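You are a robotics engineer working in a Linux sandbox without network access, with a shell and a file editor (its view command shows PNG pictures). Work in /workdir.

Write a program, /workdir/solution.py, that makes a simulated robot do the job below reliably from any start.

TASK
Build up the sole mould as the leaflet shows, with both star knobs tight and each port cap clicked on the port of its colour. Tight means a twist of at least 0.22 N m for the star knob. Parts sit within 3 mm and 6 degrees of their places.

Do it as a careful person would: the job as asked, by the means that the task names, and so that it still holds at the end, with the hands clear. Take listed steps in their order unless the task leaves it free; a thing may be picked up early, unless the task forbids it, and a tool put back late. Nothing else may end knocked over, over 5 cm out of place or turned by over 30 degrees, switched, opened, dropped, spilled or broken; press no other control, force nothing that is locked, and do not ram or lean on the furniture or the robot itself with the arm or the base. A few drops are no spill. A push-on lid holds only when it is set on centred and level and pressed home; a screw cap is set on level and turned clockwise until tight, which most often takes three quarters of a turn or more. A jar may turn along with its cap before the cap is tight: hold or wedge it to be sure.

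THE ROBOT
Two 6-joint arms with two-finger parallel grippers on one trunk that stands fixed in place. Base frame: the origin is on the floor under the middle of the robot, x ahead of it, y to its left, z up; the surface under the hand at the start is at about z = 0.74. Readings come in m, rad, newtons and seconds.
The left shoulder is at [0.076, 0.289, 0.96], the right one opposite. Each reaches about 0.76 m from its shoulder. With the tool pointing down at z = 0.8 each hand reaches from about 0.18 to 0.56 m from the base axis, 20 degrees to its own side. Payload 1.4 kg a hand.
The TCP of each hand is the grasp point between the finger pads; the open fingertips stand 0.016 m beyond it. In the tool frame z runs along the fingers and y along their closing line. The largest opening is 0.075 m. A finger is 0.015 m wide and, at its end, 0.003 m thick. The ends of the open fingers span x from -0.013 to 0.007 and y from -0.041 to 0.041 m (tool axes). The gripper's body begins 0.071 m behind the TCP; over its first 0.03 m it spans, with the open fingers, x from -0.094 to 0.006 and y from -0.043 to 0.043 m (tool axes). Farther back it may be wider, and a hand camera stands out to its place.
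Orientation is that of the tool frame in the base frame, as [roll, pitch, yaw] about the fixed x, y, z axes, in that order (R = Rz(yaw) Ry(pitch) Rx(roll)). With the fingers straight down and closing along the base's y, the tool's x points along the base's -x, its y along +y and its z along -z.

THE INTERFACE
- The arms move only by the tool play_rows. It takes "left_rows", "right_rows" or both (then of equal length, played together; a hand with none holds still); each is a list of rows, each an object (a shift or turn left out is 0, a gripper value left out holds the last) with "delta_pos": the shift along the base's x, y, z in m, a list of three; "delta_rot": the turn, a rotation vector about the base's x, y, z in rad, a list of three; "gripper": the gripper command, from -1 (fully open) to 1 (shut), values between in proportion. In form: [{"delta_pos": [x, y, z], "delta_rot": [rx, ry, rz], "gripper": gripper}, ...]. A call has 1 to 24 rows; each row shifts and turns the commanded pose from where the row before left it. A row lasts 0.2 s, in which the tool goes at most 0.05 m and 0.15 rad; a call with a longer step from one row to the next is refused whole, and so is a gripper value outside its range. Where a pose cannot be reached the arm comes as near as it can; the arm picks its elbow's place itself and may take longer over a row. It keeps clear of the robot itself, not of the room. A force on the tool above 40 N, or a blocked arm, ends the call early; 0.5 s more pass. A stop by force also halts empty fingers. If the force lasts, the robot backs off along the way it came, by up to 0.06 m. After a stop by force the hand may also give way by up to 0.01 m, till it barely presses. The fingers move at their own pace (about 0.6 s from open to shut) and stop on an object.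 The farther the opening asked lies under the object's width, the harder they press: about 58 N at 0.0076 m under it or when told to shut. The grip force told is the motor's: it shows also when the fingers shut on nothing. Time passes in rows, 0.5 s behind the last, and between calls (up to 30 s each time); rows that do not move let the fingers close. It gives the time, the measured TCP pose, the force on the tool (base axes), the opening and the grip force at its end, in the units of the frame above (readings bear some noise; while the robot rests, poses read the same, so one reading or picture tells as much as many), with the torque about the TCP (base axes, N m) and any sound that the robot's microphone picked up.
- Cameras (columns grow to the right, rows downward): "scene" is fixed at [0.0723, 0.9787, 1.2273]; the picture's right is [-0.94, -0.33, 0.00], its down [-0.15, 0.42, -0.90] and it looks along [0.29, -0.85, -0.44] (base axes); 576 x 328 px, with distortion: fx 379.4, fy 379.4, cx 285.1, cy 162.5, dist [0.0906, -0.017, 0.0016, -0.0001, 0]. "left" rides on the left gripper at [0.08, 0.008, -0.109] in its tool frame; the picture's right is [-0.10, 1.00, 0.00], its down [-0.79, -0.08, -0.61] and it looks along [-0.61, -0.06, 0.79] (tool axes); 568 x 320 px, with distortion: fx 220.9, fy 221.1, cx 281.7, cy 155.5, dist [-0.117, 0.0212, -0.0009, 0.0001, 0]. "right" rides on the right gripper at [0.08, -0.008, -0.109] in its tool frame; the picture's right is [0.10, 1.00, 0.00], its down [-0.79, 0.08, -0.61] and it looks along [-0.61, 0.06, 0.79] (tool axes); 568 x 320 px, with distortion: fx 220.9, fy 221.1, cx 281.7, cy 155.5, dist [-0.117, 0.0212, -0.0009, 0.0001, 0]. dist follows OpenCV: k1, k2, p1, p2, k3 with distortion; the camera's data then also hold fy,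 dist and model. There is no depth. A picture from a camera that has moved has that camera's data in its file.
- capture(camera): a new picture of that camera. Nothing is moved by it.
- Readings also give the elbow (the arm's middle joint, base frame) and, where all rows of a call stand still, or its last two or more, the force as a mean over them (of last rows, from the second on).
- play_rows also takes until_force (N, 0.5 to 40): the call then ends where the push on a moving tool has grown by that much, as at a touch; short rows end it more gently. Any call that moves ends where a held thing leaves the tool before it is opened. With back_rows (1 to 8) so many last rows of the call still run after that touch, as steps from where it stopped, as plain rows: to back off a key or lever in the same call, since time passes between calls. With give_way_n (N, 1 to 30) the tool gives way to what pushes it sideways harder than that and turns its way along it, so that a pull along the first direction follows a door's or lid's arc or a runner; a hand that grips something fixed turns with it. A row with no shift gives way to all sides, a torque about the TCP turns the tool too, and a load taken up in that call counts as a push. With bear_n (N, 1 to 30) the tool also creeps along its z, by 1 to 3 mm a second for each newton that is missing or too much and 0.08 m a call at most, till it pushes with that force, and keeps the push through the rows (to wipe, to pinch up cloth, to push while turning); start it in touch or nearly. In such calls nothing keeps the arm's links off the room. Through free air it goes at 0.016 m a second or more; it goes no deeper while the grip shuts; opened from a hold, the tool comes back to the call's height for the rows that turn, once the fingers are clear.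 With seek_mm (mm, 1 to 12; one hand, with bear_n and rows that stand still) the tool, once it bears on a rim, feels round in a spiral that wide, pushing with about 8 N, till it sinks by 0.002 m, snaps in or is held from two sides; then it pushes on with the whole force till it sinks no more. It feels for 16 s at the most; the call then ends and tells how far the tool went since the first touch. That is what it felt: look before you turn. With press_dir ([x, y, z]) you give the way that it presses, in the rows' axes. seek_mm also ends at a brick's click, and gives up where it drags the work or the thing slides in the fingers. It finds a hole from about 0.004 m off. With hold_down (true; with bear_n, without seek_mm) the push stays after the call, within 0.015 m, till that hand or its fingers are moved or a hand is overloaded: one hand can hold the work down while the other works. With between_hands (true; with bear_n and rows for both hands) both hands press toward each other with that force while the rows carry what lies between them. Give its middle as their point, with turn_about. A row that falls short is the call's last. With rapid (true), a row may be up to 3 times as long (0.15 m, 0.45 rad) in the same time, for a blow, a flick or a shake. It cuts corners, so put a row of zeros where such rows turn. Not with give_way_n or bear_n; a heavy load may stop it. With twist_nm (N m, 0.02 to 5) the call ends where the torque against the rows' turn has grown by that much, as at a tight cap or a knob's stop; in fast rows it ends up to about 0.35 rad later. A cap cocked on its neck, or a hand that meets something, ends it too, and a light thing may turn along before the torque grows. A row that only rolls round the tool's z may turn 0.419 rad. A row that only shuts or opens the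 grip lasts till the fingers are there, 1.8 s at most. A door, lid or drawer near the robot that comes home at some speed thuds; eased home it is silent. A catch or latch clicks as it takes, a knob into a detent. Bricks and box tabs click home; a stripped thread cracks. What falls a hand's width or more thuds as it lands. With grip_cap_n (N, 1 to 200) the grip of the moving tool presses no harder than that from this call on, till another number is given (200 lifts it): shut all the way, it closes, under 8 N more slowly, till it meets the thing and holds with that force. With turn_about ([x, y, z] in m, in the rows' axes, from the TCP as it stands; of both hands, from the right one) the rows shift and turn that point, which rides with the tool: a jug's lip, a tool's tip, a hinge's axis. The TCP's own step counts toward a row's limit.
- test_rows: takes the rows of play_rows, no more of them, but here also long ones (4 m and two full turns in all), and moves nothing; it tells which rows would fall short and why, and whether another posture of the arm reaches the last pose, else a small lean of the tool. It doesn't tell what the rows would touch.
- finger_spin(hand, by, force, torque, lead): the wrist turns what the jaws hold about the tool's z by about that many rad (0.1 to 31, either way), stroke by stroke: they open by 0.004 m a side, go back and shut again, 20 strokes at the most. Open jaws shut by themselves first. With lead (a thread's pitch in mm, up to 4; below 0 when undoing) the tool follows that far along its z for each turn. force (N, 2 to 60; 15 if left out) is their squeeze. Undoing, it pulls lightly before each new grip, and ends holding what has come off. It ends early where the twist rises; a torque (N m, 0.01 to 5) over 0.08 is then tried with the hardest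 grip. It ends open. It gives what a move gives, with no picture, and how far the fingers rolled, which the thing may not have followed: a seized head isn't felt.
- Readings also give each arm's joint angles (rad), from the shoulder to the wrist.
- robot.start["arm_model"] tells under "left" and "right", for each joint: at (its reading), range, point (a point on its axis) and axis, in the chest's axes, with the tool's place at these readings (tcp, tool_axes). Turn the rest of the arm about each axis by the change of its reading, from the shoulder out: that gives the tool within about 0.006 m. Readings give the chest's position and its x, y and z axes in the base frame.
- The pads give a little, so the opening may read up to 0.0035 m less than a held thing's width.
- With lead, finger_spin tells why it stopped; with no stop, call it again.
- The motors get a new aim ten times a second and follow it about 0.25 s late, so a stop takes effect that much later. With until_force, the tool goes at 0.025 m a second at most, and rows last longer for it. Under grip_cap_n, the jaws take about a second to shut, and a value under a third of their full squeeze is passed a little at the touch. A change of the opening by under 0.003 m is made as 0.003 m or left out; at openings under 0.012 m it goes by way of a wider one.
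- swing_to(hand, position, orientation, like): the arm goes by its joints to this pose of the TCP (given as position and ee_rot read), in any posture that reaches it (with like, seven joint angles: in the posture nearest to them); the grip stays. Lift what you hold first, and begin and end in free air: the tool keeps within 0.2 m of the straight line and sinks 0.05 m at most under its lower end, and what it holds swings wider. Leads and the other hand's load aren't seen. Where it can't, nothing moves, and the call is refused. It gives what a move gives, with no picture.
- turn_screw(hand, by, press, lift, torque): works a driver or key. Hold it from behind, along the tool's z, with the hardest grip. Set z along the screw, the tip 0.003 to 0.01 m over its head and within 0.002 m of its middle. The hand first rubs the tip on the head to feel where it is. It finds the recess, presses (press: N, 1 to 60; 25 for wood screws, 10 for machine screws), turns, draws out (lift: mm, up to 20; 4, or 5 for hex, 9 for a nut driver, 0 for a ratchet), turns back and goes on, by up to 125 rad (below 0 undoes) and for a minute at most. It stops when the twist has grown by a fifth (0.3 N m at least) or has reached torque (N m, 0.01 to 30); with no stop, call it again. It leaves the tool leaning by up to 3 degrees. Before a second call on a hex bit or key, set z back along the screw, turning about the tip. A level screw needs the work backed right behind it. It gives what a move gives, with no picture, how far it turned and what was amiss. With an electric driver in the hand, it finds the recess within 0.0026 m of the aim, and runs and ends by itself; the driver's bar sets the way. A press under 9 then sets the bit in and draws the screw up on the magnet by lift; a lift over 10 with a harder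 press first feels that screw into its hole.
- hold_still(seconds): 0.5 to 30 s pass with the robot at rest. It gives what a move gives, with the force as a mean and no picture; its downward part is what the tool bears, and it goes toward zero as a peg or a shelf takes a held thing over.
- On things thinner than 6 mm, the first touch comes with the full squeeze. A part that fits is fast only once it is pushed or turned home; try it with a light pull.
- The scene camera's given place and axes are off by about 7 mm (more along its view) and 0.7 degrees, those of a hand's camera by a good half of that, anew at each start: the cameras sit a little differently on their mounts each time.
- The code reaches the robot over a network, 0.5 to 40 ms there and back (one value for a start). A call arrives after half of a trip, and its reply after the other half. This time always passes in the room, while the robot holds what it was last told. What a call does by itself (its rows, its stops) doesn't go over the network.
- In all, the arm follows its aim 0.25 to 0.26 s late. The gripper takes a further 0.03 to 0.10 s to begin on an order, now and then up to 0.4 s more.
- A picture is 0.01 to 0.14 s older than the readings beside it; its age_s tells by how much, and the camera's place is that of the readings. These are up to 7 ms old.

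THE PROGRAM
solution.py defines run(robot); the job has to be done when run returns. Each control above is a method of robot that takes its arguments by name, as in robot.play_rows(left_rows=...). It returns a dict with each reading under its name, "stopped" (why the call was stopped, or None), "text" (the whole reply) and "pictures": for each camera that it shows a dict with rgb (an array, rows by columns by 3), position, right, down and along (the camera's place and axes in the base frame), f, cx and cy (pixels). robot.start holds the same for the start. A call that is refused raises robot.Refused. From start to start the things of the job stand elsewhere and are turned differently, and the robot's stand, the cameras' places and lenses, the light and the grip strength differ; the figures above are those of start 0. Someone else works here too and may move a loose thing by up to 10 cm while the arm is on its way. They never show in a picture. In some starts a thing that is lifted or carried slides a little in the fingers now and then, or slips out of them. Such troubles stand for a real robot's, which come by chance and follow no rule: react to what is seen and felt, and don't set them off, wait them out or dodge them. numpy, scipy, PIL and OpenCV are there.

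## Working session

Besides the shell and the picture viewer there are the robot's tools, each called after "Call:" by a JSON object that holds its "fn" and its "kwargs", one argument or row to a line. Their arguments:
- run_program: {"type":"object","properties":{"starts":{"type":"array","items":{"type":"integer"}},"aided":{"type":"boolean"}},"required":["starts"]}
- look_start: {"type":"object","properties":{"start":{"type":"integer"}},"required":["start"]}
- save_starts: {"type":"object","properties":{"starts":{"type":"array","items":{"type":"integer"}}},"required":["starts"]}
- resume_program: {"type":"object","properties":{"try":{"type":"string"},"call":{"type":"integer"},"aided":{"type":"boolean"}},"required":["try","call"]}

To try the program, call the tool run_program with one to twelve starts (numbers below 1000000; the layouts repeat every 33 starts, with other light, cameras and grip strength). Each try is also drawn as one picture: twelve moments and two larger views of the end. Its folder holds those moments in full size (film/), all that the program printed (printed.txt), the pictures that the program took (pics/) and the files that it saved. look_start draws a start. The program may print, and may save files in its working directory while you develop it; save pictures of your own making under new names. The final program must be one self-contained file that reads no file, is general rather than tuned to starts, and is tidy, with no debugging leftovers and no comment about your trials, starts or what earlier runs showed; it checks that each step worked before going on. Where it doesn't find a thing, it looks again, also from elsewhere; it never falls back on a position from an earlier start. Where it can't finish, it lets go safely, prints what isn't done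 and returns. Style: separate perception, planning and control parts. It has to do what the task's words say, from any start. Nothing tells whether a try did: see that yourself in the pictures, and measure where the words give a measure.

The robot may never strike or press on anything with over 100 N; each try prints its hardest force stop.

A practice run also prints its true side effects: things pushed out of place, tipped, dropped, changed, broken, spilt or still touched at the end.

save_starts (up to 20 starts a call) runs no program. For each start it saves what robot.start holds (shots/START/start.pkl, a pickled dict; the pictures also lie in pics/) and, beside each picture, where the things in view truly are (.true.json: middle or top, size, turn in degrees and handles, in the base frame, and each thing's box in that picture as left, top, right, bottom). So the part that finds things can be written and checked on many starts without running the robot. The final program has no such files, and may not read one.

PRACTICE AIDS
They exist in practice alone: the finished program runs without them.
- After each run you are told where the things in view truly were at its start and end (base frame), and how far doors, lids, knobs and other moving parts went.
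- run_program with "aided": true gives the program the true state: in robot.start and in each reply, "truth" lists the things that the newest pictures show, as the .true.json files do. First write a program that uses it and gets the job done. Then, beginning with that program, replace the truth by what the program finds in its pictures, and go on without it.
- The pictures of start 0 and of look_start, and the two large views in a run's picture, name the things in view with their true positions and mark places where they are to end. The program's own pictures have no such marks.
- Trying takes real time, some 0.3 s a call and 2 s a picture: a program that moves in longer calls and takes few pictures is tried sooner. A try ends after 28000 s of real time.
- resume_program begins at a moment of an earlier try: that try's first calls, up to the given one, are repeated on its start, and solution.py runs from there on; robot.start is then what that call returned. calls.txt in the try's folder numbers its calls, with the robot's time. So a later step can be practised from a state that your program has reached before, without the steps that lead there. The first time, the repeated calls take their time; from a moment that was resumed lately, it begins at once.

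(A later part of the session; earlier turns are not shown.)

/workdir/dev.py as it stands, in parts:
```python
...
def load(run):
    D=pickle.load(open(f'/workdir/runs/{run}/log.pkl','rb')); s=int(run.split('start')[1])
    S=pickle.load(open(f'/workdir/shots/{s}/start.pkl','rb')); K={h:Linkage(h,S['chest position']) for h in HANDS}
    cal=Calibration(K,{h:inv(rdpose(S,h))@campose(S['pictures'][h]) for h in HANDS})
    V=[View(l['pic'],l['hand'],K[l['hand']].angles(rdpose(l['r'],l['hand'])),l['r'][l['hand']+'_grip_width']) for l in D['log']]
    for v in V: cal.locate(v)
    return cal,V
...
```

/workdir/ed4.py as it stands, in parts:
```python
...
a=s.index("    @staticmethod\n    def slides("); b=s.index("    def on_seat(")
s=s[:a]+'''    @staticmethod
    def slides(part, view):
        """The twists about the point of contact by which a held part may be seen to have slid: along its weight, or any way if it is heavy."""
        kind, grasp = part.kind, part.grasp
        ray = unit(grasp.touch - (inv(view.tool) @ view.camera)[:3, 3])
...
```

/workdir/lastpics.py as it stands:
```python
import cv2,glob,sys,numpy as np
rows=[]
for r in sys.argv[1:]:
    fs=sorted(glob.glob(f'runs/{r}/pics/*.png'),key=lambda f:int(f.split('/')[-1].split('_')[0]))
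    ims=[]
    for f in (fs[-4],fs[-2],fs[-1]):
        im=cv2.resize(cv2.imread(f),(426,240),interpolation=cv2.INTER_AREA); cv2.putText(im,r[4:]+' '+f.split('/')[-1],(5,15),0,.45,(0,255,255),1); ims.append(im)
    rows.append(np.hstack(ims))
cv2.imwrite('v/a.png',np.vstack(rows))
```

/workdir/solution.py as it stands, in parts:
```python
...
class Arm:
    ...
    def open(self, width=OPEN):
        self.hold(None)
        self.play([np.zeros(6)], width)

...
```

Call:
{"fn": "run_program", "kwargs": {
  "starts": [135,139,141,143,156,157,159,160,161,162,163,164]
}}

```text
start 135: the program ran to its end; ended at 1969 s after 1571 calls; force stops 0; side effects: none; picture: runs/066_start135/film.png
truly, at the start (base frame, m): mould base middle [0.466, 0.255, 0.775], turned -90.0 degrees; outer side ring middle [0.333, 0.589, 0.76], turned -95.0 degrees; inner side ring middle [0.416, 0.582, 0.76], turned -95.0 degrees; core plate middle [0.522, 0.572, 0.774], turned -95.0 degrees; heel insert middle [0.335, 0.042, 0.754], turned 147.0 degrees; waist insert middle [0.319, -0.052, 0.754], turned -126.0 degrees; toe insert middle [0.387, -0.154, 0.754], turned -161.0 degrees; vent plug middle [0.414, 0.092, 0.747], turned -46.0 degrees; guide pin middle [0.565, 0.05, 0.777], turned -90.0 degrees; guide pin middle [0.565, 0.008, 0.777], turned -90.0 degrees; guide pin middle [0.565, -0.034, 0.777], turned -90.0 degrees; guide pin middle [0.565, -0.076, 0.777], turned -90.0 degrees; sprue bush middle [0.618, -0.084, 0.751], turned 16.0 degrees; clamp collar middle [0.435, 0.002, 0.752], turned -90.0 degrees; clamp collar middle [0.435, -0.054, 0.752], turned -90.0 degrees; star knob middle [0.498, 0.04, 0.76], turned -90.0 degrees
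truly, at the end (base frame, m): mould base middle [0.466, 0.255, 0.775], turned -90.0 degrees; outer side ring middle [0.438, 0.255, 0.774], turned -90.0 degrees; inner side ring middle [0.493, 0.255, 0.774], turned -90.0 degrees; core plate middle [0.465, 0.255, 0.8], turned -90.0 degrees; guide pin middle [0.423, 0.335, 0.775], turned 79.0 degrees; guide pin middle [0.508, 0.335, 0.775], turned -146.0 degrees; guide pin middle [0.424, 0.175, 0.775], turned -123.0 degrees; guide pin middle [0.508, 0.175, 0.775], turned -123.0 degrees; sprue bush middle [0.466, 0.205, 0.797], turned -61.0 degrees; clamp collar middle [0.466, 0.368, 0.798], turned 156.0 degrees; clamp collar middle [0.466, 0.142, 0.798], turned 148.0 degrees; star knob middle [0.466, 0.368, 0.814], turned 177.0 degrees; star knob middle [0.466, 0.142, 0.814], turned -40.0 degrees; red port cap middle [0.41, 0.373, 0.774], turned -96.0 degrees; blue port cap middle [0.41, 0.137, 0.774], turned 154.0 degrees; mould plate board middle [0.443, 0.579, 0.75], turned -95.0 degrees
Trying anew: the part has slipped out.
The mould is built up.

start 139: the program ran to its end; ended at 3676 s after 2834 calls; force stops 0; side effects: none; picture: runs/066_start139/film.png
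truly, at the start (base frame, m): mould base middle [0.357, 0.145, 0.775], turned -143.0 degrees; outer side ring middle [0.284, 0.45, 0.76], turned -83.0 degrees; inner side ring middle [0.367, 0.46, 0.76], turned -83.0 degrees; core plate middle [0.473, 0.473, 0.774], turned -83.0 degrees; heel insert middle [0.277, -0.065, 0.754], turned -150.0 degrees; waist insert middle [0.312, -0.15, 0.754], turned -90.0 degrees; toe insert middle [0.312, -0.233, 0.754], turned -90.0 degrees; vent plug middle [0.368, -0.031, 0.755], turned -70.0 degrees; guide pin middle [0.515, -0.05, 0.777], turned -90.0 degrees; guide pin middle [0.515, -0.092, 0.777], turned -90.0 degrees; guide pin middle [0.515, -0.134, 0.777], turned -90.0 degrees; guide pin middle [0.515, -0.176, 0.777], turned -90.0 degrees; sprue bush middle [0.375, -0.172, 0.759], turned 69.0 degrees; clamp collar middle [0.36, -0.085, 0.752], turned -26.0 degrees; clamp collar middle [0.254, -0.256, 0.752], turned -100.0 degrees; star knob middle [0.43, -0.062, 0.76], turned 129.0 degrees
truly, at the end (base frame, m): mould base middle [0.357, 0.145, 0.775], turned -143.0 degrees; outer side ring middle [0.34, 0.167, 0.774], turned -143.0 degrees; inner side ring middle [0.373, 0.123, 0.774], turned -144.0 degrees; core plate middle [0.356, 0.145, 0.8], turned -143.0 degrees; guide pin middle [0.318, 0.064, 0.775], turned 138.0 degrees; sprue bush middle [0.316, 0.115, 0.797], turned 139.0 degrees; clamp collar middle [0.448, 0.212, 0.798], turned 165.0 degrees; clamp collar middle [0.267, 0.077, 0.798], turned -152.0 degrees; star knob middle [0.448, 0.212, 0.814], turned -21.0 degrees; star knob middle [0.266, 0.078, 0.814], turned -92.0 degrees; red port cap middle [0.418, 0.26, 0.774], turned -132.0 degrees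; blue port cap middle [0.354, -0.039, 0.76], turned 142.0 degrees; mould plate board middle [0.393, 0.463, 0.75], turned -83.0 degrees; mould parts board middle [0.4, -0.15, 0.751], turned -90.0 degrees
Trying anew: the waist does not go in.
Trying anew: the blue cap does not go in.
Trying anew: the blue cap does not go in.
Trying anew: the blue cap does not go in.
Trying anew: the blue cap does not go in.
Trying anew: the blue cap does not go in.
Trying anew: the blue cap does not go in.
Trying anew: the blue cap does not go in.
Trying anew: the blue cap does not go in.
Trying anew: the blue cap does not go in.
Stopped: the blue cap does not go onto its seat.
Not done: blue cap

start 141: the program ran to its end; ended at 2002 s after 1602 calls; force stops 0; side effects: none; picture: runs/066_start141/film.png
truly, at the start (base frame, m): mould base middle [0.446, 0.311, 0.775], turned 161.0 degrees; outer side ring middle [0.311, 0.662, 0.76], turned 105.0 degrees; inner side ring middle [0.423, 0.605, 0.76], turned -90.0 degrees; core plate middle [0.53, 0.605, 0.774], turned -90.0 degrees; heel insert middle [0.315, 0.093, 0.754], turned 177.0 degrees; waist insert middle [0.334, -0.002, 0.754], turned 58.0 degrees; toe insert middle [0.363, -0.095, 0.754], turned -88.0 degrees; vent plug middle [0.45, 0.137, 0.747], turned -14.0 degrees; guide pin middle [0.56, 0.094, 0.777], turned -88.0 degrees; guide pin middle [0.562, 0.052, 0.777], turned -88.0 degrees; guide pin middle [0.563, 0.01, 0.777], turned -88.0 degrees; guide pin middle [0.564, -0.032, 0.777], turned -88.0 degrees; sprue bush middle [0.439, -0.101, 0.759], turned -9.0 degrees; clamp collar middle [0.375, 0.1, 0.752], turned -104.0 degrees; clamp collar middle [0.429, -0.029, 0.752],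 turned 153.0 degrees; star knob middle [0.494, 0.082, 0.76], turned -88.0 degrees
truly, at the end (base frame, m): mould base middle [0.446, 0.311, 0.775], turned 161.0 degrees; outer side ring middle [0.456, 0.337, 0.774], turned 161.0 degrees; inner side ring middle [0.437, 0.285, 0.774], turned 161.0 degrees; core plate middle [0.445, 0.311, 0.8], turned 161.0 degrees; guide pin middle [0.384, 0.377, 0.775], turned 82.0 degrees; guide pin middle [0.357, 0.297, 0.775], turned -142.0 degrees; guide pin middle [0.508, 0.245, 0.775], turned -142.0 degrees; sprue bush middle [0.398, 0.327, 0.797], turned -96.0 degrees; clamp collar middle [0.34, 0.347, 0.798], turned 99.0 degrees; clamp collar middle [0.553, 0.274, 0.798], turned -176.0 degrees; star knob middle [0.339, 0.348, 0.814], turned -147.0 degrees; red port cap middle [0.576, 0.326, 0.774], turned -59.0 degrees; blue port cap middle [0.353, 0.402, 0.774], turned 127.0 degrees; mould plate board middle [0.45, 0.605, 0.75], turned -90.0 degrees
Trying anew: the fingers missed the vent.
The mould is built up.

start 143: the program ran to its end; ended at 1909 s after 1460 calls; force stops 0; side effects: none; picture: runs/066_start143/film.png
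truly, at the start (base frame, m): mould base middle [0.357, 0.182, 0.775], turned -9.0 degrees; outer side ring middle [0.282, 0.492, 0.76], turned -86.0 degrees; inner side ring middle [0.365, 0.498, 0.76], turned -86.0 degrees; core plate middle [0.471, 0.506, 0.774], turned -86.0 degrees; heel insert middle [0.274, 0.037, 0.752], turned -93.0 degrees; waist insert middle [0.311, -0.086, 0.754], turned 3.0 degrees; toe insert middle [0.326, -0.162, 0.754], turned -4.0 degrees; vent plug middle [0.379, -0.059, 0.755], turned 91.0 degrees; guide pin middle [0.515, 0.0, 0.777], turned -90.0 degrees; guide pin middle [0.515, -0.042, 0.777], turned -90.0 degrees; guide pin middle [0.515, -0.084, 0.777], turned -90.0 degrees; guide pin middle [0.515, -0.126, 0.777], turned -90.0 degrees; sprue bush middle [0.515, -0.185, 0.765], turned -90.0 degrees; clamp collar middle [0.399, 0.051, 0.744], turned -60.0 degrees; clamp collar middle [0.385, -0.104, 0.752], turned -90.0 degrees; star knob middle [0.448, -0.01, 0.76], turned -90.0 degrees
truly, at the end (base frame, m): mould base middle [0.357, 0.182, 0.775], turned -9.0 degrees; outer side ring middle [0.353, 0.154, 0.774], turned -9.0 degrees; inner side ring middle [0.362, 0.209, 0.774], turned -9.0 degrees; core plate middle [0.358, 0.181, 0.8], turned -9.0 degrees; guide pin middle [0.285, 0.236, 0.775], turned 48.0 degrees; guide pin middle [0.443, 0.211, 0.775], turned -65.0 degrees; guide pin middle [0.43, 0.128, 0.775], turned -20.0 degrees; sprue bush middle [0.407, 0.174, 0.797], turned -113.0 degrees; clamp collar middle [0.246, 0.199, 0.798], turned -3.0 degrees; clamp collar middle [0.469, 0.164, 0.798], turned -108.0 degrees; star knob middle [0.245, 0.199, 0.814], turned 39.0 degrees; star knob middle [0.469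, 0.165, 0.814], turned -100.0 degrees; blue port cap middle [0.465, 0.108, 0.774], turned -145.0 degrees; mould plate board middle [0.391, 0.5, 0.75], turned -86.0 degrees; mould parts board middle [0.4, -0.1, 0.751], turned -90.0 degrees
Trying anew: the fingers missed the toe.
The mould is built up.

start 156: the program ran to its end; ended at 1988 s after 1571 calls; force stops 0; side effects: none; picture: runs/066_start156/film.png
truly, at the start (base frame, m): mould base middle [0.431, 0.313, 0.775], turned 172.0 degrees; outer side ring middle [0.331, 0.634, 0.76], turned -87.0 degrees; inner side ring middle [0.427, 0.598, 0.76], turned -93.0 degrees; core plate middle [0.533, 0.592, 0.774], turned -93.0 degrees; heel insert middle [0.295, 0.061, 0.753], turned 89.0 degrees; waist insert middle [0.362, 0.0, 0.754], turned -90.0 degrees; toe insert middle [0.368, -0.099, 0.754], turned -17.0 degrees; vent plug middle [0.435, 0.105, 0.755], turned -90.0 degrees; guide pin middle [0.565, 0.1, 0.777], turned -90.0 degrees; guide pin middle [0.565, 0.058, 0.777], turned -90.0 degrees; guide pin middle [0.565, 0.016, 0.777], turned -90.0 degrees; guide pin middle [0.565, -0.026, 0.777], turned -90.0 degrees; sprue bush middle [0.608, -0.058, 0.751], turned 152.0 degrees; clamp collar middle [0.407, 0.153, 0.744], turned -40.0 degrees; clamp collar middle [0.484, -0.082, 0.752], turned 38.0 degrees; star knob middle [0.384, 0.074, 0.76], turned 155.0 degrees
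truly, at the end (base frame, m): mould base middle [0.431, 0.313, 0.775], turned 172.0 degrees; outer side ring middle [0.435, 0.341, 0.774], turned 172.0 degrees; inner side ring middle [0.428, 0.286, 0.774], turned 172.0 degrees; core plate middle [0.43, 0.313, 0.8], turned 172.0 degrees; guide pin middle [0.357, 0.365, 0.775], turned -154.0 degrees; guide pin middle [0.516, 0.344, 0.775], turned -41.0 degrees; guide pin middle [0.346, 0.282, 0.775], turned -154.0 degrees; guide pin middle [0.505, 0.261, 0.775], turned -154.0 degrees; sprue bush middle [0.381, 0.32, 0.797], turned -156.0 degrees; clamp collar middle [0.319, 0.328, 0.798], turned -60.0 degrees; clamp collar middle [0.542, 0.298, 0.798], turned 156.0 degrees; star knob middle [0.319, 0.328, 0.814], turned 151.0 degrees; star knob middle [0.543, 0.298, 0.814], turned 8.0 degrees; red port cap middle [0.555, 0.353, 0.774], turned 8.0 degrees; blue port cap middle [0.321, 0.384, 0.774], turned -64.0 degrees; mould plate board middle [0.453, 0.596, 0.75], turned -93.0 degrees
The mould is built up.

start 157: the program ran to its end; ended at 2563 s after 1956 calls; force stops 0; side effects: none; picture: runs/066_start157/film.png
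truly, at the start (base frame, m): mould base middle [0.535, 0.1, 0.775], turned -90.0 degrees; outer side ring middle [0.388, 0.35, 0.76], turned -88.0 degrees; inner side ring middle [0.47, 0.429, 0.76], turned -93.0 degrees; core plate middle [0.58, 0.433, 0.774], turned 87.0 degrees; heel insert middle [0.417, -0.066, 0.753], turned -174.0 degrees; waist insert middle [0.393, -0.18, 0.754], turned -96.0 degrees; toe insert middle [0.415, -0.302, 0.754], turned 125.0 degrees; vent plug middle [0.485, -0.095, 0.755], turned -90.0 degrees; guide pin middle [0.615, -0.1, 0.777], turned -90.0 degrees; guide pin middle [0.615, -0.142, 0.777], turned -90.0 degrees; guide pin middle [0.615, -0.184, 0.777], turned -90.0 degrees; guide pin middle [0.615, -0.226, 0.777], turned -90.0 degrees; sprue bush middle [0.615, -0.285, 0.765], turned -90.0 degrees; clamp collar middle [0.485, -0.148, 0.752], turned -90.0 degrees; clamp collar middle [0.558, -0.278, 0.752], turned 39.0 degrees; star knob middle [0.539, -0.081, 0.76], turned 151.0 degrees
truly, at the end (base frame, m): mould base middle [0.535, 0.1, 0.775], turned -90.0 degrees; outer side ring middle [0.507, 0.1, 0.774], turned -90.0 degrees; inner side ring middle [0.562, 0.1, 0.774], turned -90.0 degrees; core plate middle [0.535, 0.101, 0.8], turned -90.0 degrees; guide pin middle [0.493, 0.18, 0.775], turned -33.0 degrees; guide pin middle [0.493, 0.02, 0.775], turned -79.0 degrees; guide pin middle [0.577, 0.02, 0.775], turned -101.0 degrees; sprue bush middle [0.535, 0.051, 0.797], turned -90.0 degrees; clamp collar middle [0.535, -0.013, 0.798], turned -158.0 degrees; star knob middle [0.535, -0.013, 0.814], turned 175.0 degrees; blue port cap middle [0.479, -0.018, 0.774], turned 131.0 degrees; mould plate board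 middle [0.497, 0.428, 0.75], turned -93.0 degrees; mould parts board middle [0.5, -0.199, 0.751], turned -90.0 degrees
Trying anew: the vent is no longer there.
Trying anew: the part has slipped out.
Trying anew: the part has slipped out.
The mould is built up.

start 159: the program ran to its end; ended at 2239 s after 1724 calls; force stops 0; side effects: none; picture: runs/066_start159/film.png
truly, at the start (base frame, m): mould base middle [0.485, 0.1, 0.775], turned -90.0 degrees; outer side ring middle [0.337, 0.397, 0.76], turned -83.0 degrees; inner side ring middle [0.42, 0.406, 0.76], turned -83.0 degrees; core plate middle [0.525, 0.418, 0.774], turned -83.0 degrees; heel insert middle [0.309, -0.087, 0.754], turned 11.0 degrees; waist insert middle [0.364, -0.178, 0.754], turned 78.0 degrees; toe insert middle [0.362, -0.283, 0.754], turned -90.0 degrees; vent plug middle [0.431, -0.056, 0.747], turned 80.0 degrees; guide pin middle [0.565, -0.1, 0.777], turned -90.0 degrees; guide pin middle [0.565, -0.142, 0.777], turned -90.0 degrees; guide pin middle [0.565, -0.184, 0.777], turned -90.0 degrees; guide pin middle [0.565, -0.226, 0.777], turned -90.0 degrees; sprue bush middle [0.594, -0.305, 0.759], turned 46.0 degrees; clamp collar middle [0.435, -0.121, 0.752], turned -156.0 degrees; clamp collar middle [0.514, -0.22, 0.752], turned 10.0 degrees; star knob middle [0.498, -0.11, 0.76], turned -90.0 degrees
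truly, at the end (base frame, m): mould base middle [0.485, 0.1, 0.775], turned -90.0 degrees; outer side ring middle [0.457, 0.1, 0.774], turned -90.0 degrees; core plate middle [0.484, 0.101, 0.8], turned -90.0 degrees; guide pin middle [0.443, 0.02, 0.775], turned -56.0 degrees; guide pin middle [0.527, 0.02, 0.775], turned -79.0 degrees; sprue bush middle [0.485, 0.05, 0.797], turned 91.0 degrees; clamp collar middle [0.485, 0.213, 0.798], turned -121.0 degrees; star knob middle [0.485, 0.213, 0.814], turned -113.0 degrees; star knob middle [0.485, -0.013, 0.814], turned 101.0 degrees; red port cap middle [0.429, 0.218, 0.774], turned 44.0 degrees; blue port cap middle [0.429, -0.018, 0.774], turned 90.0 degrees; mould plate board middle [0.446, 0.409, 0.75], turned -83.0 degrees; mould parts board middle [0.45, -0.2, 0.751], turned -90.0 degrees
The mould is built up.

start 160: the program ran to its end; ended at 2254 s after 1821 calls; force stops 0; side effects: none; picture: runs/066_start160/film.png
truly, at the start (base frame, m): mould base middle [0.462, 0.253, 0.775], turned -165.0 degrees; outer side ring middle [0.348, 0.58, 0.76], turned -82.0 degrees; inner side ring middle [0.43, 0.592, 0.76], turned -82.0 degrees; core plate middle [0.536, 0.608, 0.774], turned -82.0 degrees; heel insert middle [0.341, 0.018, 0.754], turned 67.0 degrees; waist insert middle [0.362, -0.05, 0.754], turned -90.0 degrees; toe insert middle [0.362, -0.133, 0.754], turned -90.0 degrees; vent plug middle [0.396, 0.103, 0.747], turned -90.0 degrees; guide pin middle [0.565, 0.05, 0.777], turned -90.0 degrees; guide pin middle [0.565, 0.008, 0.777], turned -90.0 degrees; guide pin middle [0.565, -0.034, 0.777], turned -90.0 degrees; guide pin middle [0.565, -0.076,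 0.777], turned -90.0 degrees; sprue bush middle [0.527, -0.139, 0.759], turned -13.0 degrees; clamp collar middle [0.435, -0.011, 0.752], turned -10.0 degrees; clamp collar middle [0.518, -0.094, 0.752], turned -159.0 degrees; star knob middle [0.48, 0.071, 0.76], turned -127.0 degrees
truly, at the end (base frame, m): mould base middle [0.462, 0.253, 0.775], turned -165.0 degrees; outer side ring middle [0.454, 0.28, 0.774], turned -165.0 degrees; inner side ring middle [0.469, 0.226, 0.774], turned -165.0 degrees; core plate middle [0.461, 0.253, 0.8], turned -165.0 degrees; guide pin middle [0.528, 0.314, 0.775], turned -131.0 degrees; guide pin middle [0.373, 0.273, 0.775], turned -176.0 degrees; guide pin middle [0.55, 0.233, 0.775], turned -108.0 degrees; guide pin middle [0.395, 0.192, 0.775], turned -18.0 degrees; sprue bush middle [0.413, 0.24, 0.797], turned -73.0 degrees; clamp collar middle [0.353, 0.223, 0.798], turned 172.0 degrees; star knob middle [0.353, 0.223, 0.814], turned 29.0 degrees; red port cap middle [0.561, 0.338, 0.774], turned 165.0 degrees; blue port cap middle [0.333, 0.276, 0.774], turned -153.0 degrees; mould plate board middle [0.457, 0.596, 0.75], turned -82.0 degrees
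Trying anew: the waist is no longer there.
Trying anew: the waist does not go in.
The mould is built up.

start 161: the program ran to its end; ended at 1848 s after 1435 calls; force stops 0; side effects: none; picture: runs/066_start161/film.png
truly, at the start (base frame, m): mould base middle [0.331, 0.153, 0.775], turned 38.0 degrees; outer side ring middle [0.235, 0.465, 0.76], turned -89.0 degrees; inner side ring middle [0.318, 0.467, 0.76], turned -89.0 degrees; core plate middle [0.424, 0.469, 0.774], turned -89.0 degrees; heel insert middle [0.27, -0.038, 0.754], turned 145.0 degrees; waist insert middle [0.237, -0.143, 0.754], turned -36.0 degrees; toe insert middle [0.262, -0.233, 0.754], turned -90.0 degrees; vent plug middle [0.344, -0.141, 0.755], turned 31.0 degrees; guide pin middle [0.465, -0.05, 0.777], turned -90.0 degrees; guide pin middle [0.465, -0.092, 0.777], turned -90.0 degrees; guide pin middle [0.465, -0.134, 0.777], turned -90.0 degrees; guide pin middle [0.465, -0.176, 0.777], turned -90.0 degrees; sprue bush middle [0.339, -0.196, 0.759], turned 109.0 degrees; clamp collar middle [0.35, -0.016, 0.75], turned 64.0 degrees; clamp collar middle [0.421, -0.237, 0.752], turned -111.0 degrees; star knob middle [0.398, -0.06, 0.76], turned -90.0 degrees
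truly, at the end (base frame, m): mould base middle [0.331, 0.153, 0.775], turned 38.0 degrees; outer side ring middle [0.348, 0.131, 0.774], turned 38.0 degrees; inner side ring middle [0.314, 0.175, 0.774], turned 38.0 degrees; core plate middle [0.331, 0.153, 0.8], turned 38.0 degrees; guide pin middle [0.368, 0.236, 0.775], turned -130.0 degrees; guide pin middle [0.42, 0.17, 0.775], turned 117.0 degrees; guide pin middle [0.243, 0.137, 0.775], turned -154.0 degrees; guide pin middle [0.295, 0.07, 0.775], turned -85.0 degrees; sprue bush middle [0.37, 0.184, 0.797], turned -30.0 degrees; clamp collar middle [0.421, 0.223, 0.798], turned -164.0 degrees; clamp collar middle [0.243, 0.083, 0.798], turned -87.0 degrees; star knob middle [0.42, 0.223, 0.814], turned -126.0 degrees; star knob middle [0.243, 0.083, 0.814], turned -70.0 degrees; red port cap middle [0.274, 0.036, 0.774], turned 95.0 degrees; blue port cap middle [0.459, 0.182, 0.774], turned -80.0 degrees; mould plate board middle [0.345, 0.467, 0.75], turned -89.0 degrees
Trying anew: the part has slipped out.
The mould is built up.

start 162: the program ran to its end; ended at 2329 s after 1804 calls; force stops 0; side effects: none; picture: runs/066_start162/film.png
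truly, at the start (base frame, m): mould base middle [0.477, 0.181, 0.775], turned 159.0 degrees; outer side ring middle [0.396, 0.48, 0.76], turned -91.0 degrees; inner side ring middle [0.479, 0.478, 0.76], turned -91.0 degrees; core plate middle [0.585, 0.475, 0.774], turned -91.0 degrees; heel insert middle [0.353, 0.003, 0.754], turned 74.0 degrees; waist insert middle [0.397, -0.102, 0.754], turned -89.0 degrees; toe insert middle [0.399, -0.185, 0.754], turned -89.0 degrees; vent plug middle [0.429, -0.016, 0.755], turned 86.0 degrees; guide pin middle [0.598, 0.002, 0.777], turned -89.0 degrees; guide pin middle [0.599, -0.04, 0.777], turned -89.0 degrees; guide pin middle [0.6, -0.082, 0.777], turned -89.0 degrees; guide pin middle [0.601, -0.124, 0.777], turned -89.0 degrees; sprue bush middle [0.489, -0.175, 0.759], turned 172.0 degrees; clamp collar middle [0.469, -0.049, 0.752], turned -89.0 degrees; clamp collar middle [0.47, -0.105, 0.752], turned -89.0 degrees; star knob middle [0.531, -0.009, 0.76], turned -89.0 degrees
truly, at the end (base frame, m): mould base middle [0.477, 0.181, 0.775], turned 159.0 degrees; outer side ring middle [0.487, 0.207, 0.774], turned 159.0 degrees; inner side ring middle [0.467, 0.155, 0.774], turned 159.0 degrees; core plate middle [0.476, 0.181, 0.8], turned 159.0 degrees; guide pin middle [0.417, 0.249, 0.775], turned -145.0 degrees; guide pin middle [0.387, 0.171, 0.775], turned -55.0 degrees; guide pin middle [0.536, 0.113, 0.775], turned -100.0 degrees; sprue bush middle [0.43, 0.199, 0.797], turned 175.0 degrees; clamp collar middle [0.372, 0.222, 0.798], turned 64.0 degrees; clamp collar middle [0.582, 0.141, 0.798], turned -58.0 degrees; star knob middle [0.371, 0.222, 0.814], turned -8.0 degrees; red port cap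 middle [0.607, 0.191, 0.774], turned 44.0 degrees; blue port cap middle [0.387, 0.276, 0.774], turned -175.0 degrees; mould plate board middle [0.505, 0.477, 0.75], turned -91.0 degrees; mould parts board middle [0.492, -0.099, 0.751], turned -88.0 degrees
Trying anew: the sprue does not go in.
Trying anew: the fingers missed the blue cap.
Trying anew: the fingers missed the blue cap.
Trying anew: the fingers missed the blue cap.
The mould is built up.

start 163: the program ran to its end; ended at 2138 s after 1699 calls; force stops 0; side effects: none; picture: runs/066_start163/film.png
truly, at the start (base frame, m): mould base middle [0.51, 0.329, 0.775], turned 170.0 degrees; outer side ring middle [0.368, 0.662, 0.76], turned -101.0 degrees; inner side ring middle [0.477, 0.601, 0.76], turned -93.0 degrees; core plate middle [0.584, 0.594, 0.774], turned -93.0 degrees; heel insert middle [0.34, 0.092, 0.752], turned 9.0 degrees; waist insert middle [0.412, 0.0, 0.754], turned -90.0 degrees; toe insert middle [0.387, -0.082, 0.754], turned -120.0 degrees; vent plug middle [0.463, 0.022, 0.755], turned 76.0 degrees; guide pin middle [0.615, 0.1, 0.777], turned -90.0 degrees; guide pin middle [0.615, 0.058, 0.777], turned -90.0 degrees; guide pin middle [0.615, 0.016, 0.777], turned -90.0 degrees; guide pin middle [0.615, -0.026, 0.777], turned -90.0 degrees; sprue bush middle [0.562, 0.01, 0.759], turned 156.0 degrees; clamp collar middle [0.468, 0.066, 0.752], turned -144.0 degrees; clamp collar middle [0.665, -0.025, 0.744], turned -98.0 degrees; star knob middle [0.538, 0.084, 0.76], turned 168.0 degrees
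truly, at the end (base frame, m): mould base middle [0.51, 0.329, 0.775], turned 170.0 degrees; outer side ring middle [0.515, 0.357, 0.774], turned 170.0 degrees; inner side ring middle [0.505, 0.302, 0.774], turned 170.0 degrees; core plate middle [0.51, 0.329, 0.8], turned 170.0 degrees; guide pin middle [0.439, 0.385, 0.775], turned -134.0 degrees; guide pin middle [0.596, 0.356, 0.775], turned -111.0 degrees; guide pin middle [0.424, 0.302, 0.775], turned -135.0 degrees; guide pin middle [0.581, 0.274, 0.775], turned -135.0 degrees; sprue bush middle [0.461, 0.337, 0.797], turned -63.0 degrees; clamp collar middle [0.399, 0.349, 0.798], turned 31.0 degrees; star knob middle [0.399, 0.349, 0.814], turned 147.0 degrees; red port cap middle [0.636, 0.363, 0.774], turned -51.0 degrees; blue port cap middle [0.404, 0.405, 0.774], turned -113.0 degrees; mould plate board middle [0.504, 0.599, 0.75], turned -93.0 degrees
The mould is built up.

start 164: the program ran to its end; ended at 1863 s after 1459 calls; force stops 0; side effects: none; picture: runs/066_start164/film.png
truly, at the start (base frame, m): mould base middle [0.424, 0.156, 0.775], turned -95.0 degrees; outer side ring middle [0.251, 0.289, 0.758], turned 76.0 degrees; inner side ring middle [0.293, 0.5, 0.76], turned -42.0 degrees; core plate middle [0.48, 0.455, 0.774], turned -90.0 degrees; heel insert middle [0.312, -0.067, 0.754], turned -90.0 degrees; waist insert middle [0.304, -0.25, 0.754], turned 8.0 degrees; toe insert middle [0.384, -0.248, 0.754], turned 5.0 degrees; vent plug middle [0.395, -0.009, 0.747], turned -15.0 degrees; guide pin middle [0.515, -0.05, 0.777], turned -90.0 degrees; guide pin middle [0.515, -0.092, 0.777], turned -90.0 degrees; guide pin middle [0.515, -0.134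, 0.777], turned -90.0 degrees; guide pin middle [0.515, -0.176, 0.777], turned -90.0 degrees; sprue bush middle [0.448, -0.181, 0.759], turned 105.0 degrees; clamp collar middle [0.394, -0.055, 0.752], turned 96.0 degrees; clamp collar middle [0.406, -0.179, 0.752], turned 89.0 degrees; star knob middle [0.448, -0.06, 0.76], turned -90.0 degrees
truly, at the end (base frame, m): mould base middle [0.424, 0.156, 0.775], turned -95.0 degrees; outer side ring middle [0.396, 0.158, 0.774], turned -95.0 degrees; inner side ring middle [0.452, 0.154, 0.774], turned -96.0 degrees; core plate middle [0.423, 0.156, 0.8], turned -95.0 degrees; guide pin middle [0.39, 0.239, 0.775], turned -129.0 degrees; guide pin middle [0.375, 0.08, 0.775], turned -39.0 degrees; guide pin middle [0.458, 0.073, 0.775], turned 28.0 degrees; sprue bush middle [0.418, 0.106, 0.797], turned 113.0 degrees; clamp collar middle [0.435, 0.268, 0.798], turned -73.0 degrees; clamp collar middle [0.414, 0.043, 0.798], turned -90.0 degrees; star knob middle [0.435, 0.269, 0.814], turned 26.0 degrees; star knob middle [0.414, 0.044, 0.814], turned -119.0 degrees; red port cap middle [0.379, 0.279, 0.774], turned -78.0 degrees; blue port cap middle [0.357, 0.044, 0.774], turned 160.0 degrees; mould plate board middle [0.4, 0.455, 0.75], turned -90.0 degrees; mould parts board middle [0.4, -0.15, 0.751], turned -90.0 degrees
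The mould is built up.
```

```bash
cd /workdir && cp solution.py final_066.py && python - <<'E'
import cv2,glob,numpy as np,json
d='runs/066_start139/pics/'
fs=sorted(glob.glob(d+'*.png'),key=lambda f:int(f.split('/')[-1].split('_')[0]))
num=[int(f.split('/')[-1].split('_')[0]) for f in fs]
gaps=[(f,b-a) for f,a,b in zip(fs,num,num[1:]) if a>1500]
print(*[f"{f.split('/')[-1][:-4].replace('_left','l').replace('_right','r')}+{g}" for f,g in gaps if g>=9])
sel=[f for f,g in gaps if g>=9][-60::7][:9]
ims=[]
for f in sel:
    im=cv2.resize(cv2.imread(f)[60:220,180:400],None,fx=1.5,fy=1.5); cv2.putText(im,f.split('/')[-1],(5,20),0,.6,(0,255,255),2); ims.append(im)
    j=json.load(open(f[:-3]+'json')); print(f.split('/')[-1],np.round(j['position'],3),np.round(j['along'],2))
cv2.imwrite('v/a.png',np.vstack([np.hstack(ims[i:i+3]) for i in (0,3,6)]))
E
```

```text
1529r+15 1552l+9 1572l+12 1584l+27 1611l+12 1623l+13 1636l+12 1648l+11 1659l+11 1670l+13 1683l+13 1696l+12 1708l+13 1744r+28 1772r+13 1785r+31 1816r+27 1843r+13 1864l+9 1880l+27 1907l+25 1932l+30 1962l+13 1983r+9 2000r+29 2029r+27 2056r+29 2085r+13 2119r+31 2150r+32 2182r+30 2212r+18 2237r+10 2254r+37 2291r+32 2323r+34 2357r+17 2383l+10 2401l+12 2413l+26 2439l+12 2451l+28 2479l+27 2506l+14 2537l+12 2575l+16 2598l+11 2616l+25 2641l+26 2667l+12 2679l+12 2691l+13 2704l+11 2715l+12 2727l+27 2754l+13 2774r+10 2792r+32 2824r+13 2837r+30 2867r+34
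1552_left.png [0.386 0.029 0.934] [-0.31 -0.52 -0.8 ]
1659_left.png [0.162 0.068 0.915] [ 0.53  0.37 -0.76]
1785_right.png [0.156 0.073 0.919] [ 0.46  0.49 -0.74]
1962_left.png [ 0.234 -0.042  0.882] [ 0.88 -0.01 -0.48]
2150_right.png [0.157 0.041 0.901] [ 0.44  0.72 -0.54]
2357_right.png [ 0.236 -0.041  0.898] [ 0.82  0.11 -0.56]
2506_left.png [ 0.235 -0.041  0.878] [ 0.88 -0.01 -0.48]
2679_left.png [0.169 0.094 0.927] [ 0.49  0.18 -0.85]
2792_right.png [0.327 0.094 0.889] [-0.82  0.32 -0.47]
```

View /workdir/v/a.png

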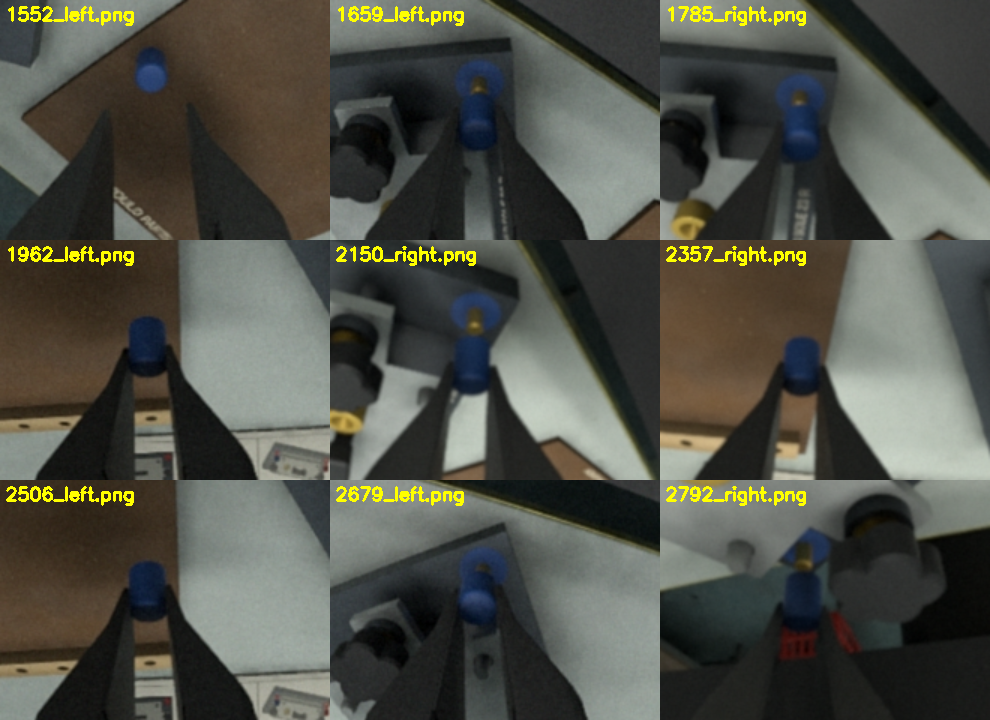

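```bash
cd /workdir; cmp solution.py final_066.py && echo same; python lastpics.py 066_start141 066_start143 066_start157 066_start159; ls v | head; grep -n "CAP_PUSHES" -r src | head; grep -n "def click_on" -A70 src/h_job.py
```

```text
same
a.png
b.png
c.png
cal_0.pkl
cal_15.pkl
cal_17.pkl
cal_18.pkl
cal_2.pkl
cal_23.pkl
cal_26.pkl
src/h_job.py:26:CAP_PUSHES = range(6, 39, 4)
src/h_job.py:414:        for push in CAP_PUSHES:
411:    def click_on(self, part, T):
412-        """Pushes a cap home until it is heard to snap. Tells whether it is fast."""
413-        arm, at = self.arms[part.hand], apply(T, part.kind.middle)
414-        for push in CAP_PUSHES:
415-            if arm.snapped or arm.bear(shift(z=-MM) @ T @ part.grasp.tool, push, at):
416-                break
417-            self.note(f'    push {push}', arm.snapped, arm.reply[part.hand + '_wrist_force'], show(difference(self.held_pose(part), T)))
418-        return arm.snapped or arm.is_held_down()
419-
420-    def start_thread(self, part, T):
421-        """Turns a knob that stands on its stud, and tells by a light pull whether the thread has taken."""
422-        arm = self.arms[part.hand]
423-        angles = np.arange(STROKE_STEP, FIRST_TURN, STROKE_STEP)
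424-        arm.sweep([T @ shift(z=-2 * MM) @ turn(2, -angle) @ part.grasp.tool for angle in angles], 3.)
425-        return arm.is_held_down()
426-
427-    def press(self, part, seat, height):
428-        """Pushes a part that stands too high down with the fingertips."""
429-        top = apply(self.scene.base @ seat, (0, 0, part.kind.corners[:, 2].max()))
430-        hand, T = Planner(self.scene, part).poke(top, part.kind.bore)
431-        arm = self.arms[hand]
432-        self.travel(hand, shift(z=height + 25 * MM) @ T, part.kind.bore)
433-        self.look(hand)
434-        arm.line(shift(z=height + 6 * MM) @ T, 5 * MM)
435-        arm.settle(shift(z=height + 4 * MM) @ T)
436-        arm.lower(T, top, lambda height: 10 * (height > 0))
437-        arm.bear(shift(z=25 * MM) @ T, stride=8 * MM)
438-
439-    def view_seat(self, part, step, seat):
440-        """Looks from several sides for a part on or over its seat. Gives its height there, or None."""
441-        kind, scene = part.kind, self.scene
442-        part.lay(shift(z=step.entry) @ scene.base @ seat)
443-        views = [self.look(self.working)]
444-        for count, least in zip((1, 2), (.4, .25) if kind.paint == 'steel' else (.6, .45)):
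445-            views = self.close_views(apply(scene.base @ seat, kind.middle), count, max(.175, 2 * kind.radius), views)
446-            find, height = scene.on_seat(views, part, seat, step.entry)
447-            self.note('  on seat', len(views), f'{find.share:.2f} paint {find.paint:.2f} ends {find.ends:.1f} height {height * 1e3:.1f}')
448-            self.keep('seated', part.name, views, find.pose)
449-            if find.share > least and height < step.play:
450-                break
451-        if find.share < (least if height < step.play else .45) or find.ends < -.7:
452-            return None
453-        part.lay(find.pose)
454-        return height
455-
456-    def check_seat(self, part, step, seat, height):
457-        """Takes a part that was seen at some height over its seat for seated, if need be after pressing it home."""
458-        for _ in range(0 if part.kind.mass else 2):
459-            if height is not None and height > step.play and lean_of(part.pose) < 12 * DEG:
460-                self.press(part, seat, height)
461-                height = self.view_seat(part, step, seat)
462-        if height is not None and height < step.play:
463-            part.seat = seat
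464-
465-    def choose(self, step):
466-        """Of several like parts, the one that lies as far to the left as this seat does among theirs."""
467-        parts = [p for p in self.scene.parts if p.name == step.kind and p.seat is None]
468-        seats = [s for s in STEPS if s.kind == step.kind][-len(parts):]
469-        seats.sort(key=lambda s: (self.scene.base @ s.seat)[1, 3])
470-        parts.sort(key=lambda p: 0 if p.spot is None else p.spot[1])
471-        return next(part for part, other in zip(parts, seats) if other is step)
472-
473-    def take(self, part, step):
474-        """Grips a part as the best route to its seat requires. Gives that route."""
475-        for tight in (False, True):
476-            route = Route(Planner(self.scene, part, tight), part, step)
477-            cost, hand, T, grasp = route.pick()
478-            if np.isfinite(cost):
479-                break
480-        else:
481-            raise Trouble(f'no way to take the {part.name} to its seat')
```

View /workdir/v/a.png

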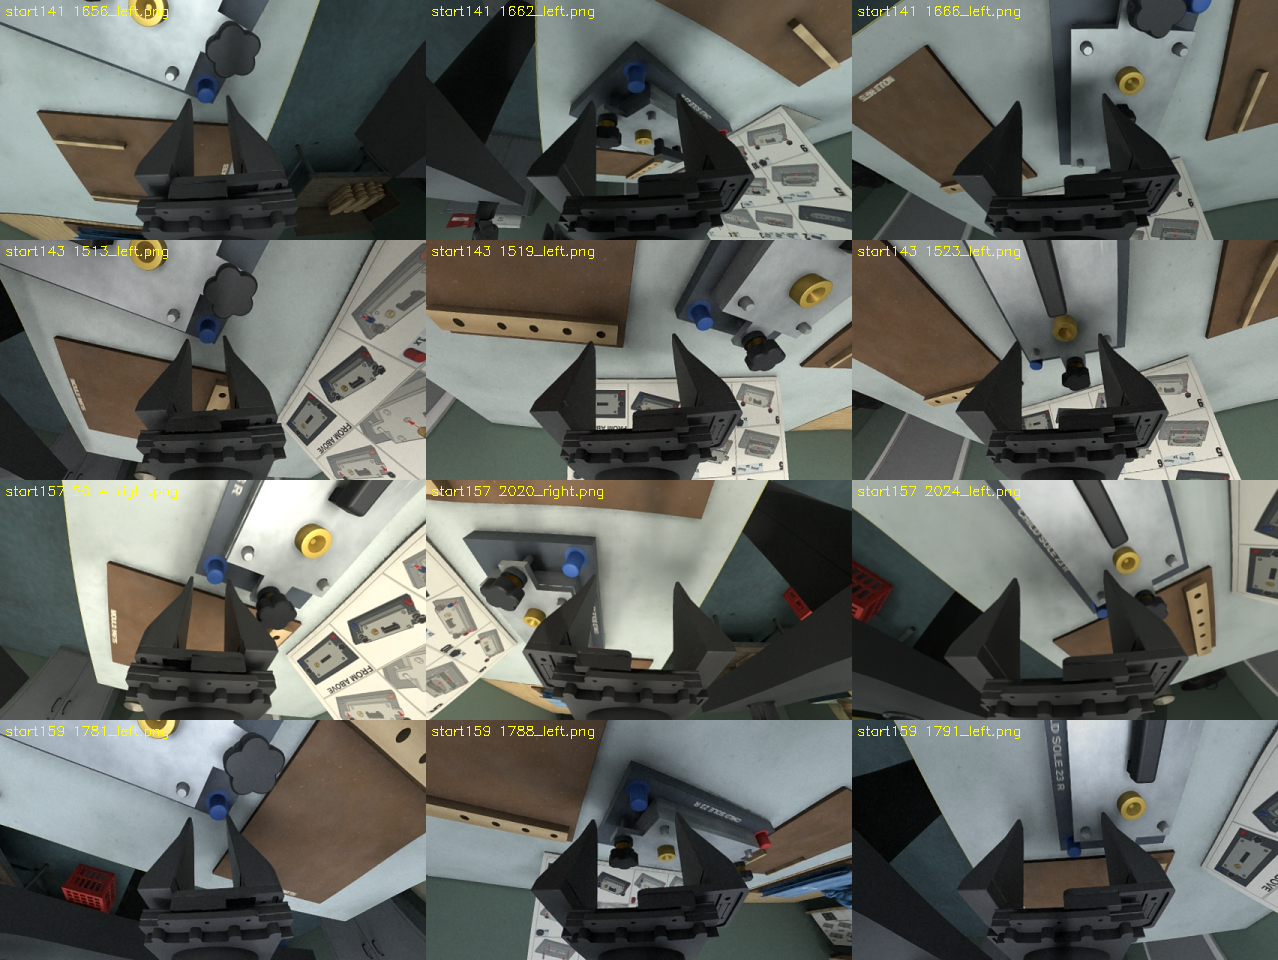

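```bash
cd /workdir; cat lastpics.py; ls -d */066_* 2>/dev/null | head -20
```

```text
import cv2,glob,sys,numpy as np
rows=[]
for r in sys.argv[1:]:
    fs=sorted(glob.glob(f'runs/{r}/pics/*.png'),key=lambda f:int(f.split('/')[-1].split('_')[0]))
    ims=[]
    for f in (fs[-4],fs[-2],fs[-1]):
        im=cv2.resize(cv2.imread(f),(426,240),interpolation=cv2.INTER_AREA); cv2.putText(im,r[4:]+' '+f.split('/')[-1],(5,15),0,.45,(0,255,255),1); ims.append(im)
    rows.append(np.hstack(ims))
cv2.imwrite('v/a.png',np.vstack(rows))
runs/066_start135
runs/066_start139
runs/066_start141
runs/066_start143
runs/066_start156
runs/066_start157
runs/066_start159
runs/066_start160
runs/066_start161
runs/066_start162
runs/066_start163
runs/066_start164
```

```bash
cd /workdir; python lastpics.py 066_start160 066_start162 066_start163 066_start164; sed -n 1,60p src/h_job.py; grep -n "blue cap\|push " runs/066_start139/printed.txt | head -40
```

```text
# ======================================================================================
# The job
# ======================================================================================

# Tool poses (x, y, z, yaw, tilt) from which each hand surveys the table; the last one is its place of rest.
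SURVEY = {
    'right': [(.30, -.22, .90, 0, -15), (.38, -.22, .90, 0, -10), (.46, -.22, .90, 0, 0), (.54, -.20, .90, 0, 18),
              (.48, -.05, .90, 0, 18), (.39, -.05, .90, 0, 0), (.31, -.04, .90, 0, -15), (.32, .07, .94, 30, 12),
              (.40, .04, .92, 100, 10), (.33, .0, .95, 110, 0), (.42, -.12, .92, 90, -10), (.40, -.16, .90, -80, -10),
              (.30, -.44, .95, -30, 0)],
    'left': [(.30, .14, .93, 0, -15), (.40, .14, .93, 0, -3), (.50, .14, .92, 0, 15), (.42, .08, .92, 60, -5),
             (.51, .30, .92, 0, 10), (.40, .30, .96, 0, -4), (.30, .32, .93, 0, -15), (.38, .30, .92, 80, -10),
             (.30, .50, .93, 0, -10), (.39, .50, .93, 0, 0), (.48, .50, .92, 0, 15), (.42, .42, .92, -70, -5),
             (.34, .30, .93, -60, -10), (.28, .52, .95, 35, 0)],
}
# Where a part is aimed, relative to its seat, in one try after another.
AIMS = np.vstack([np.zeros((2, 2)), circle(0, 0, 1.8, 6)[[0, 3, 1, 4, 2, 5]], circle(0, 0, 3.4, 2)]) * MM
GRAVITY = 9.81
SNAG = 11 * MM       # a part that stops higher than this on its way down to the table has met something
KNOB_PITCH = 1.25 * MM
FREE_TURNS = 5.795   # a knob that has just taken its thread is that far from its collar
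TURN_LAG = 1 * DEG   # the wrist stays this far behind its aim
KNOB_TORQUE = .5     # N m; the leaflet asks for 0.22 at least
CAP_PUSHES = range(6, 39, 4)
# After the steps of one kind, a light part that lies loose in its seat is looked at again.
REVIEWS = {'pin': 'vent', 'collar': 'sprue', 'knob': 'sprue', 'blue cap': 'sprue'}


def survey_pose(x, y, z, yaw, tilt):
    return tool_pose((x, y, z), yaw * DEG, tilt * DEG)


def show(d):
    return (d * [1e3, 1e3, 1e3, 57.3, 57.3, 57.3]).round(1)


class Lost(Trouble):
    """A thing is nowhere to be seen."""


FAULTS = (Trouble, ArithmeticError, LookupError, ValueError, cv2.error)     # an unusable picture can cause any of them


class Job:
    def __init__(self, robot):
        start = robot.start
        mounts = {hand: inv(read_pose(start, hand)) @ picture_pose(start['pictures'][hand]) for hand in HANDS}
        calibration = Calibration({hand: Linkage(hand, start['chest position']) for hand in HANDS}, mounts)
        self.scene = Scene(calibration, [step.kind for step in STEPS])
        self.arms = {hand: Arm(robot, hand, calibration) for hand in HANDS}
        self.working, self.disturbed, self.to_do, self.done = None, False, list(STEPS), defaultdict(list)

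    def note(self, *words):
        print(*words)

    def keep(self, *things):
        pass

2:Trying anew: the blue cap does not go in.
3:Trying anew: the blue cap does not go in.
4:Trying anew: the blue cap does not go in.
5:Trying anew: the blue cap does not go in.
6:Trying anew: the blue cap does not go in.
7:Trying anew: the blue cap does not go in.
8:Trying anew: the blue cap does not go in.
9:Trying anew: the blue cap does not go in.
10:Trying anew: the blue cap does not go in.
11:Stopped: the blue cap does not go onto its seat.
12:Not done: blue cap
```

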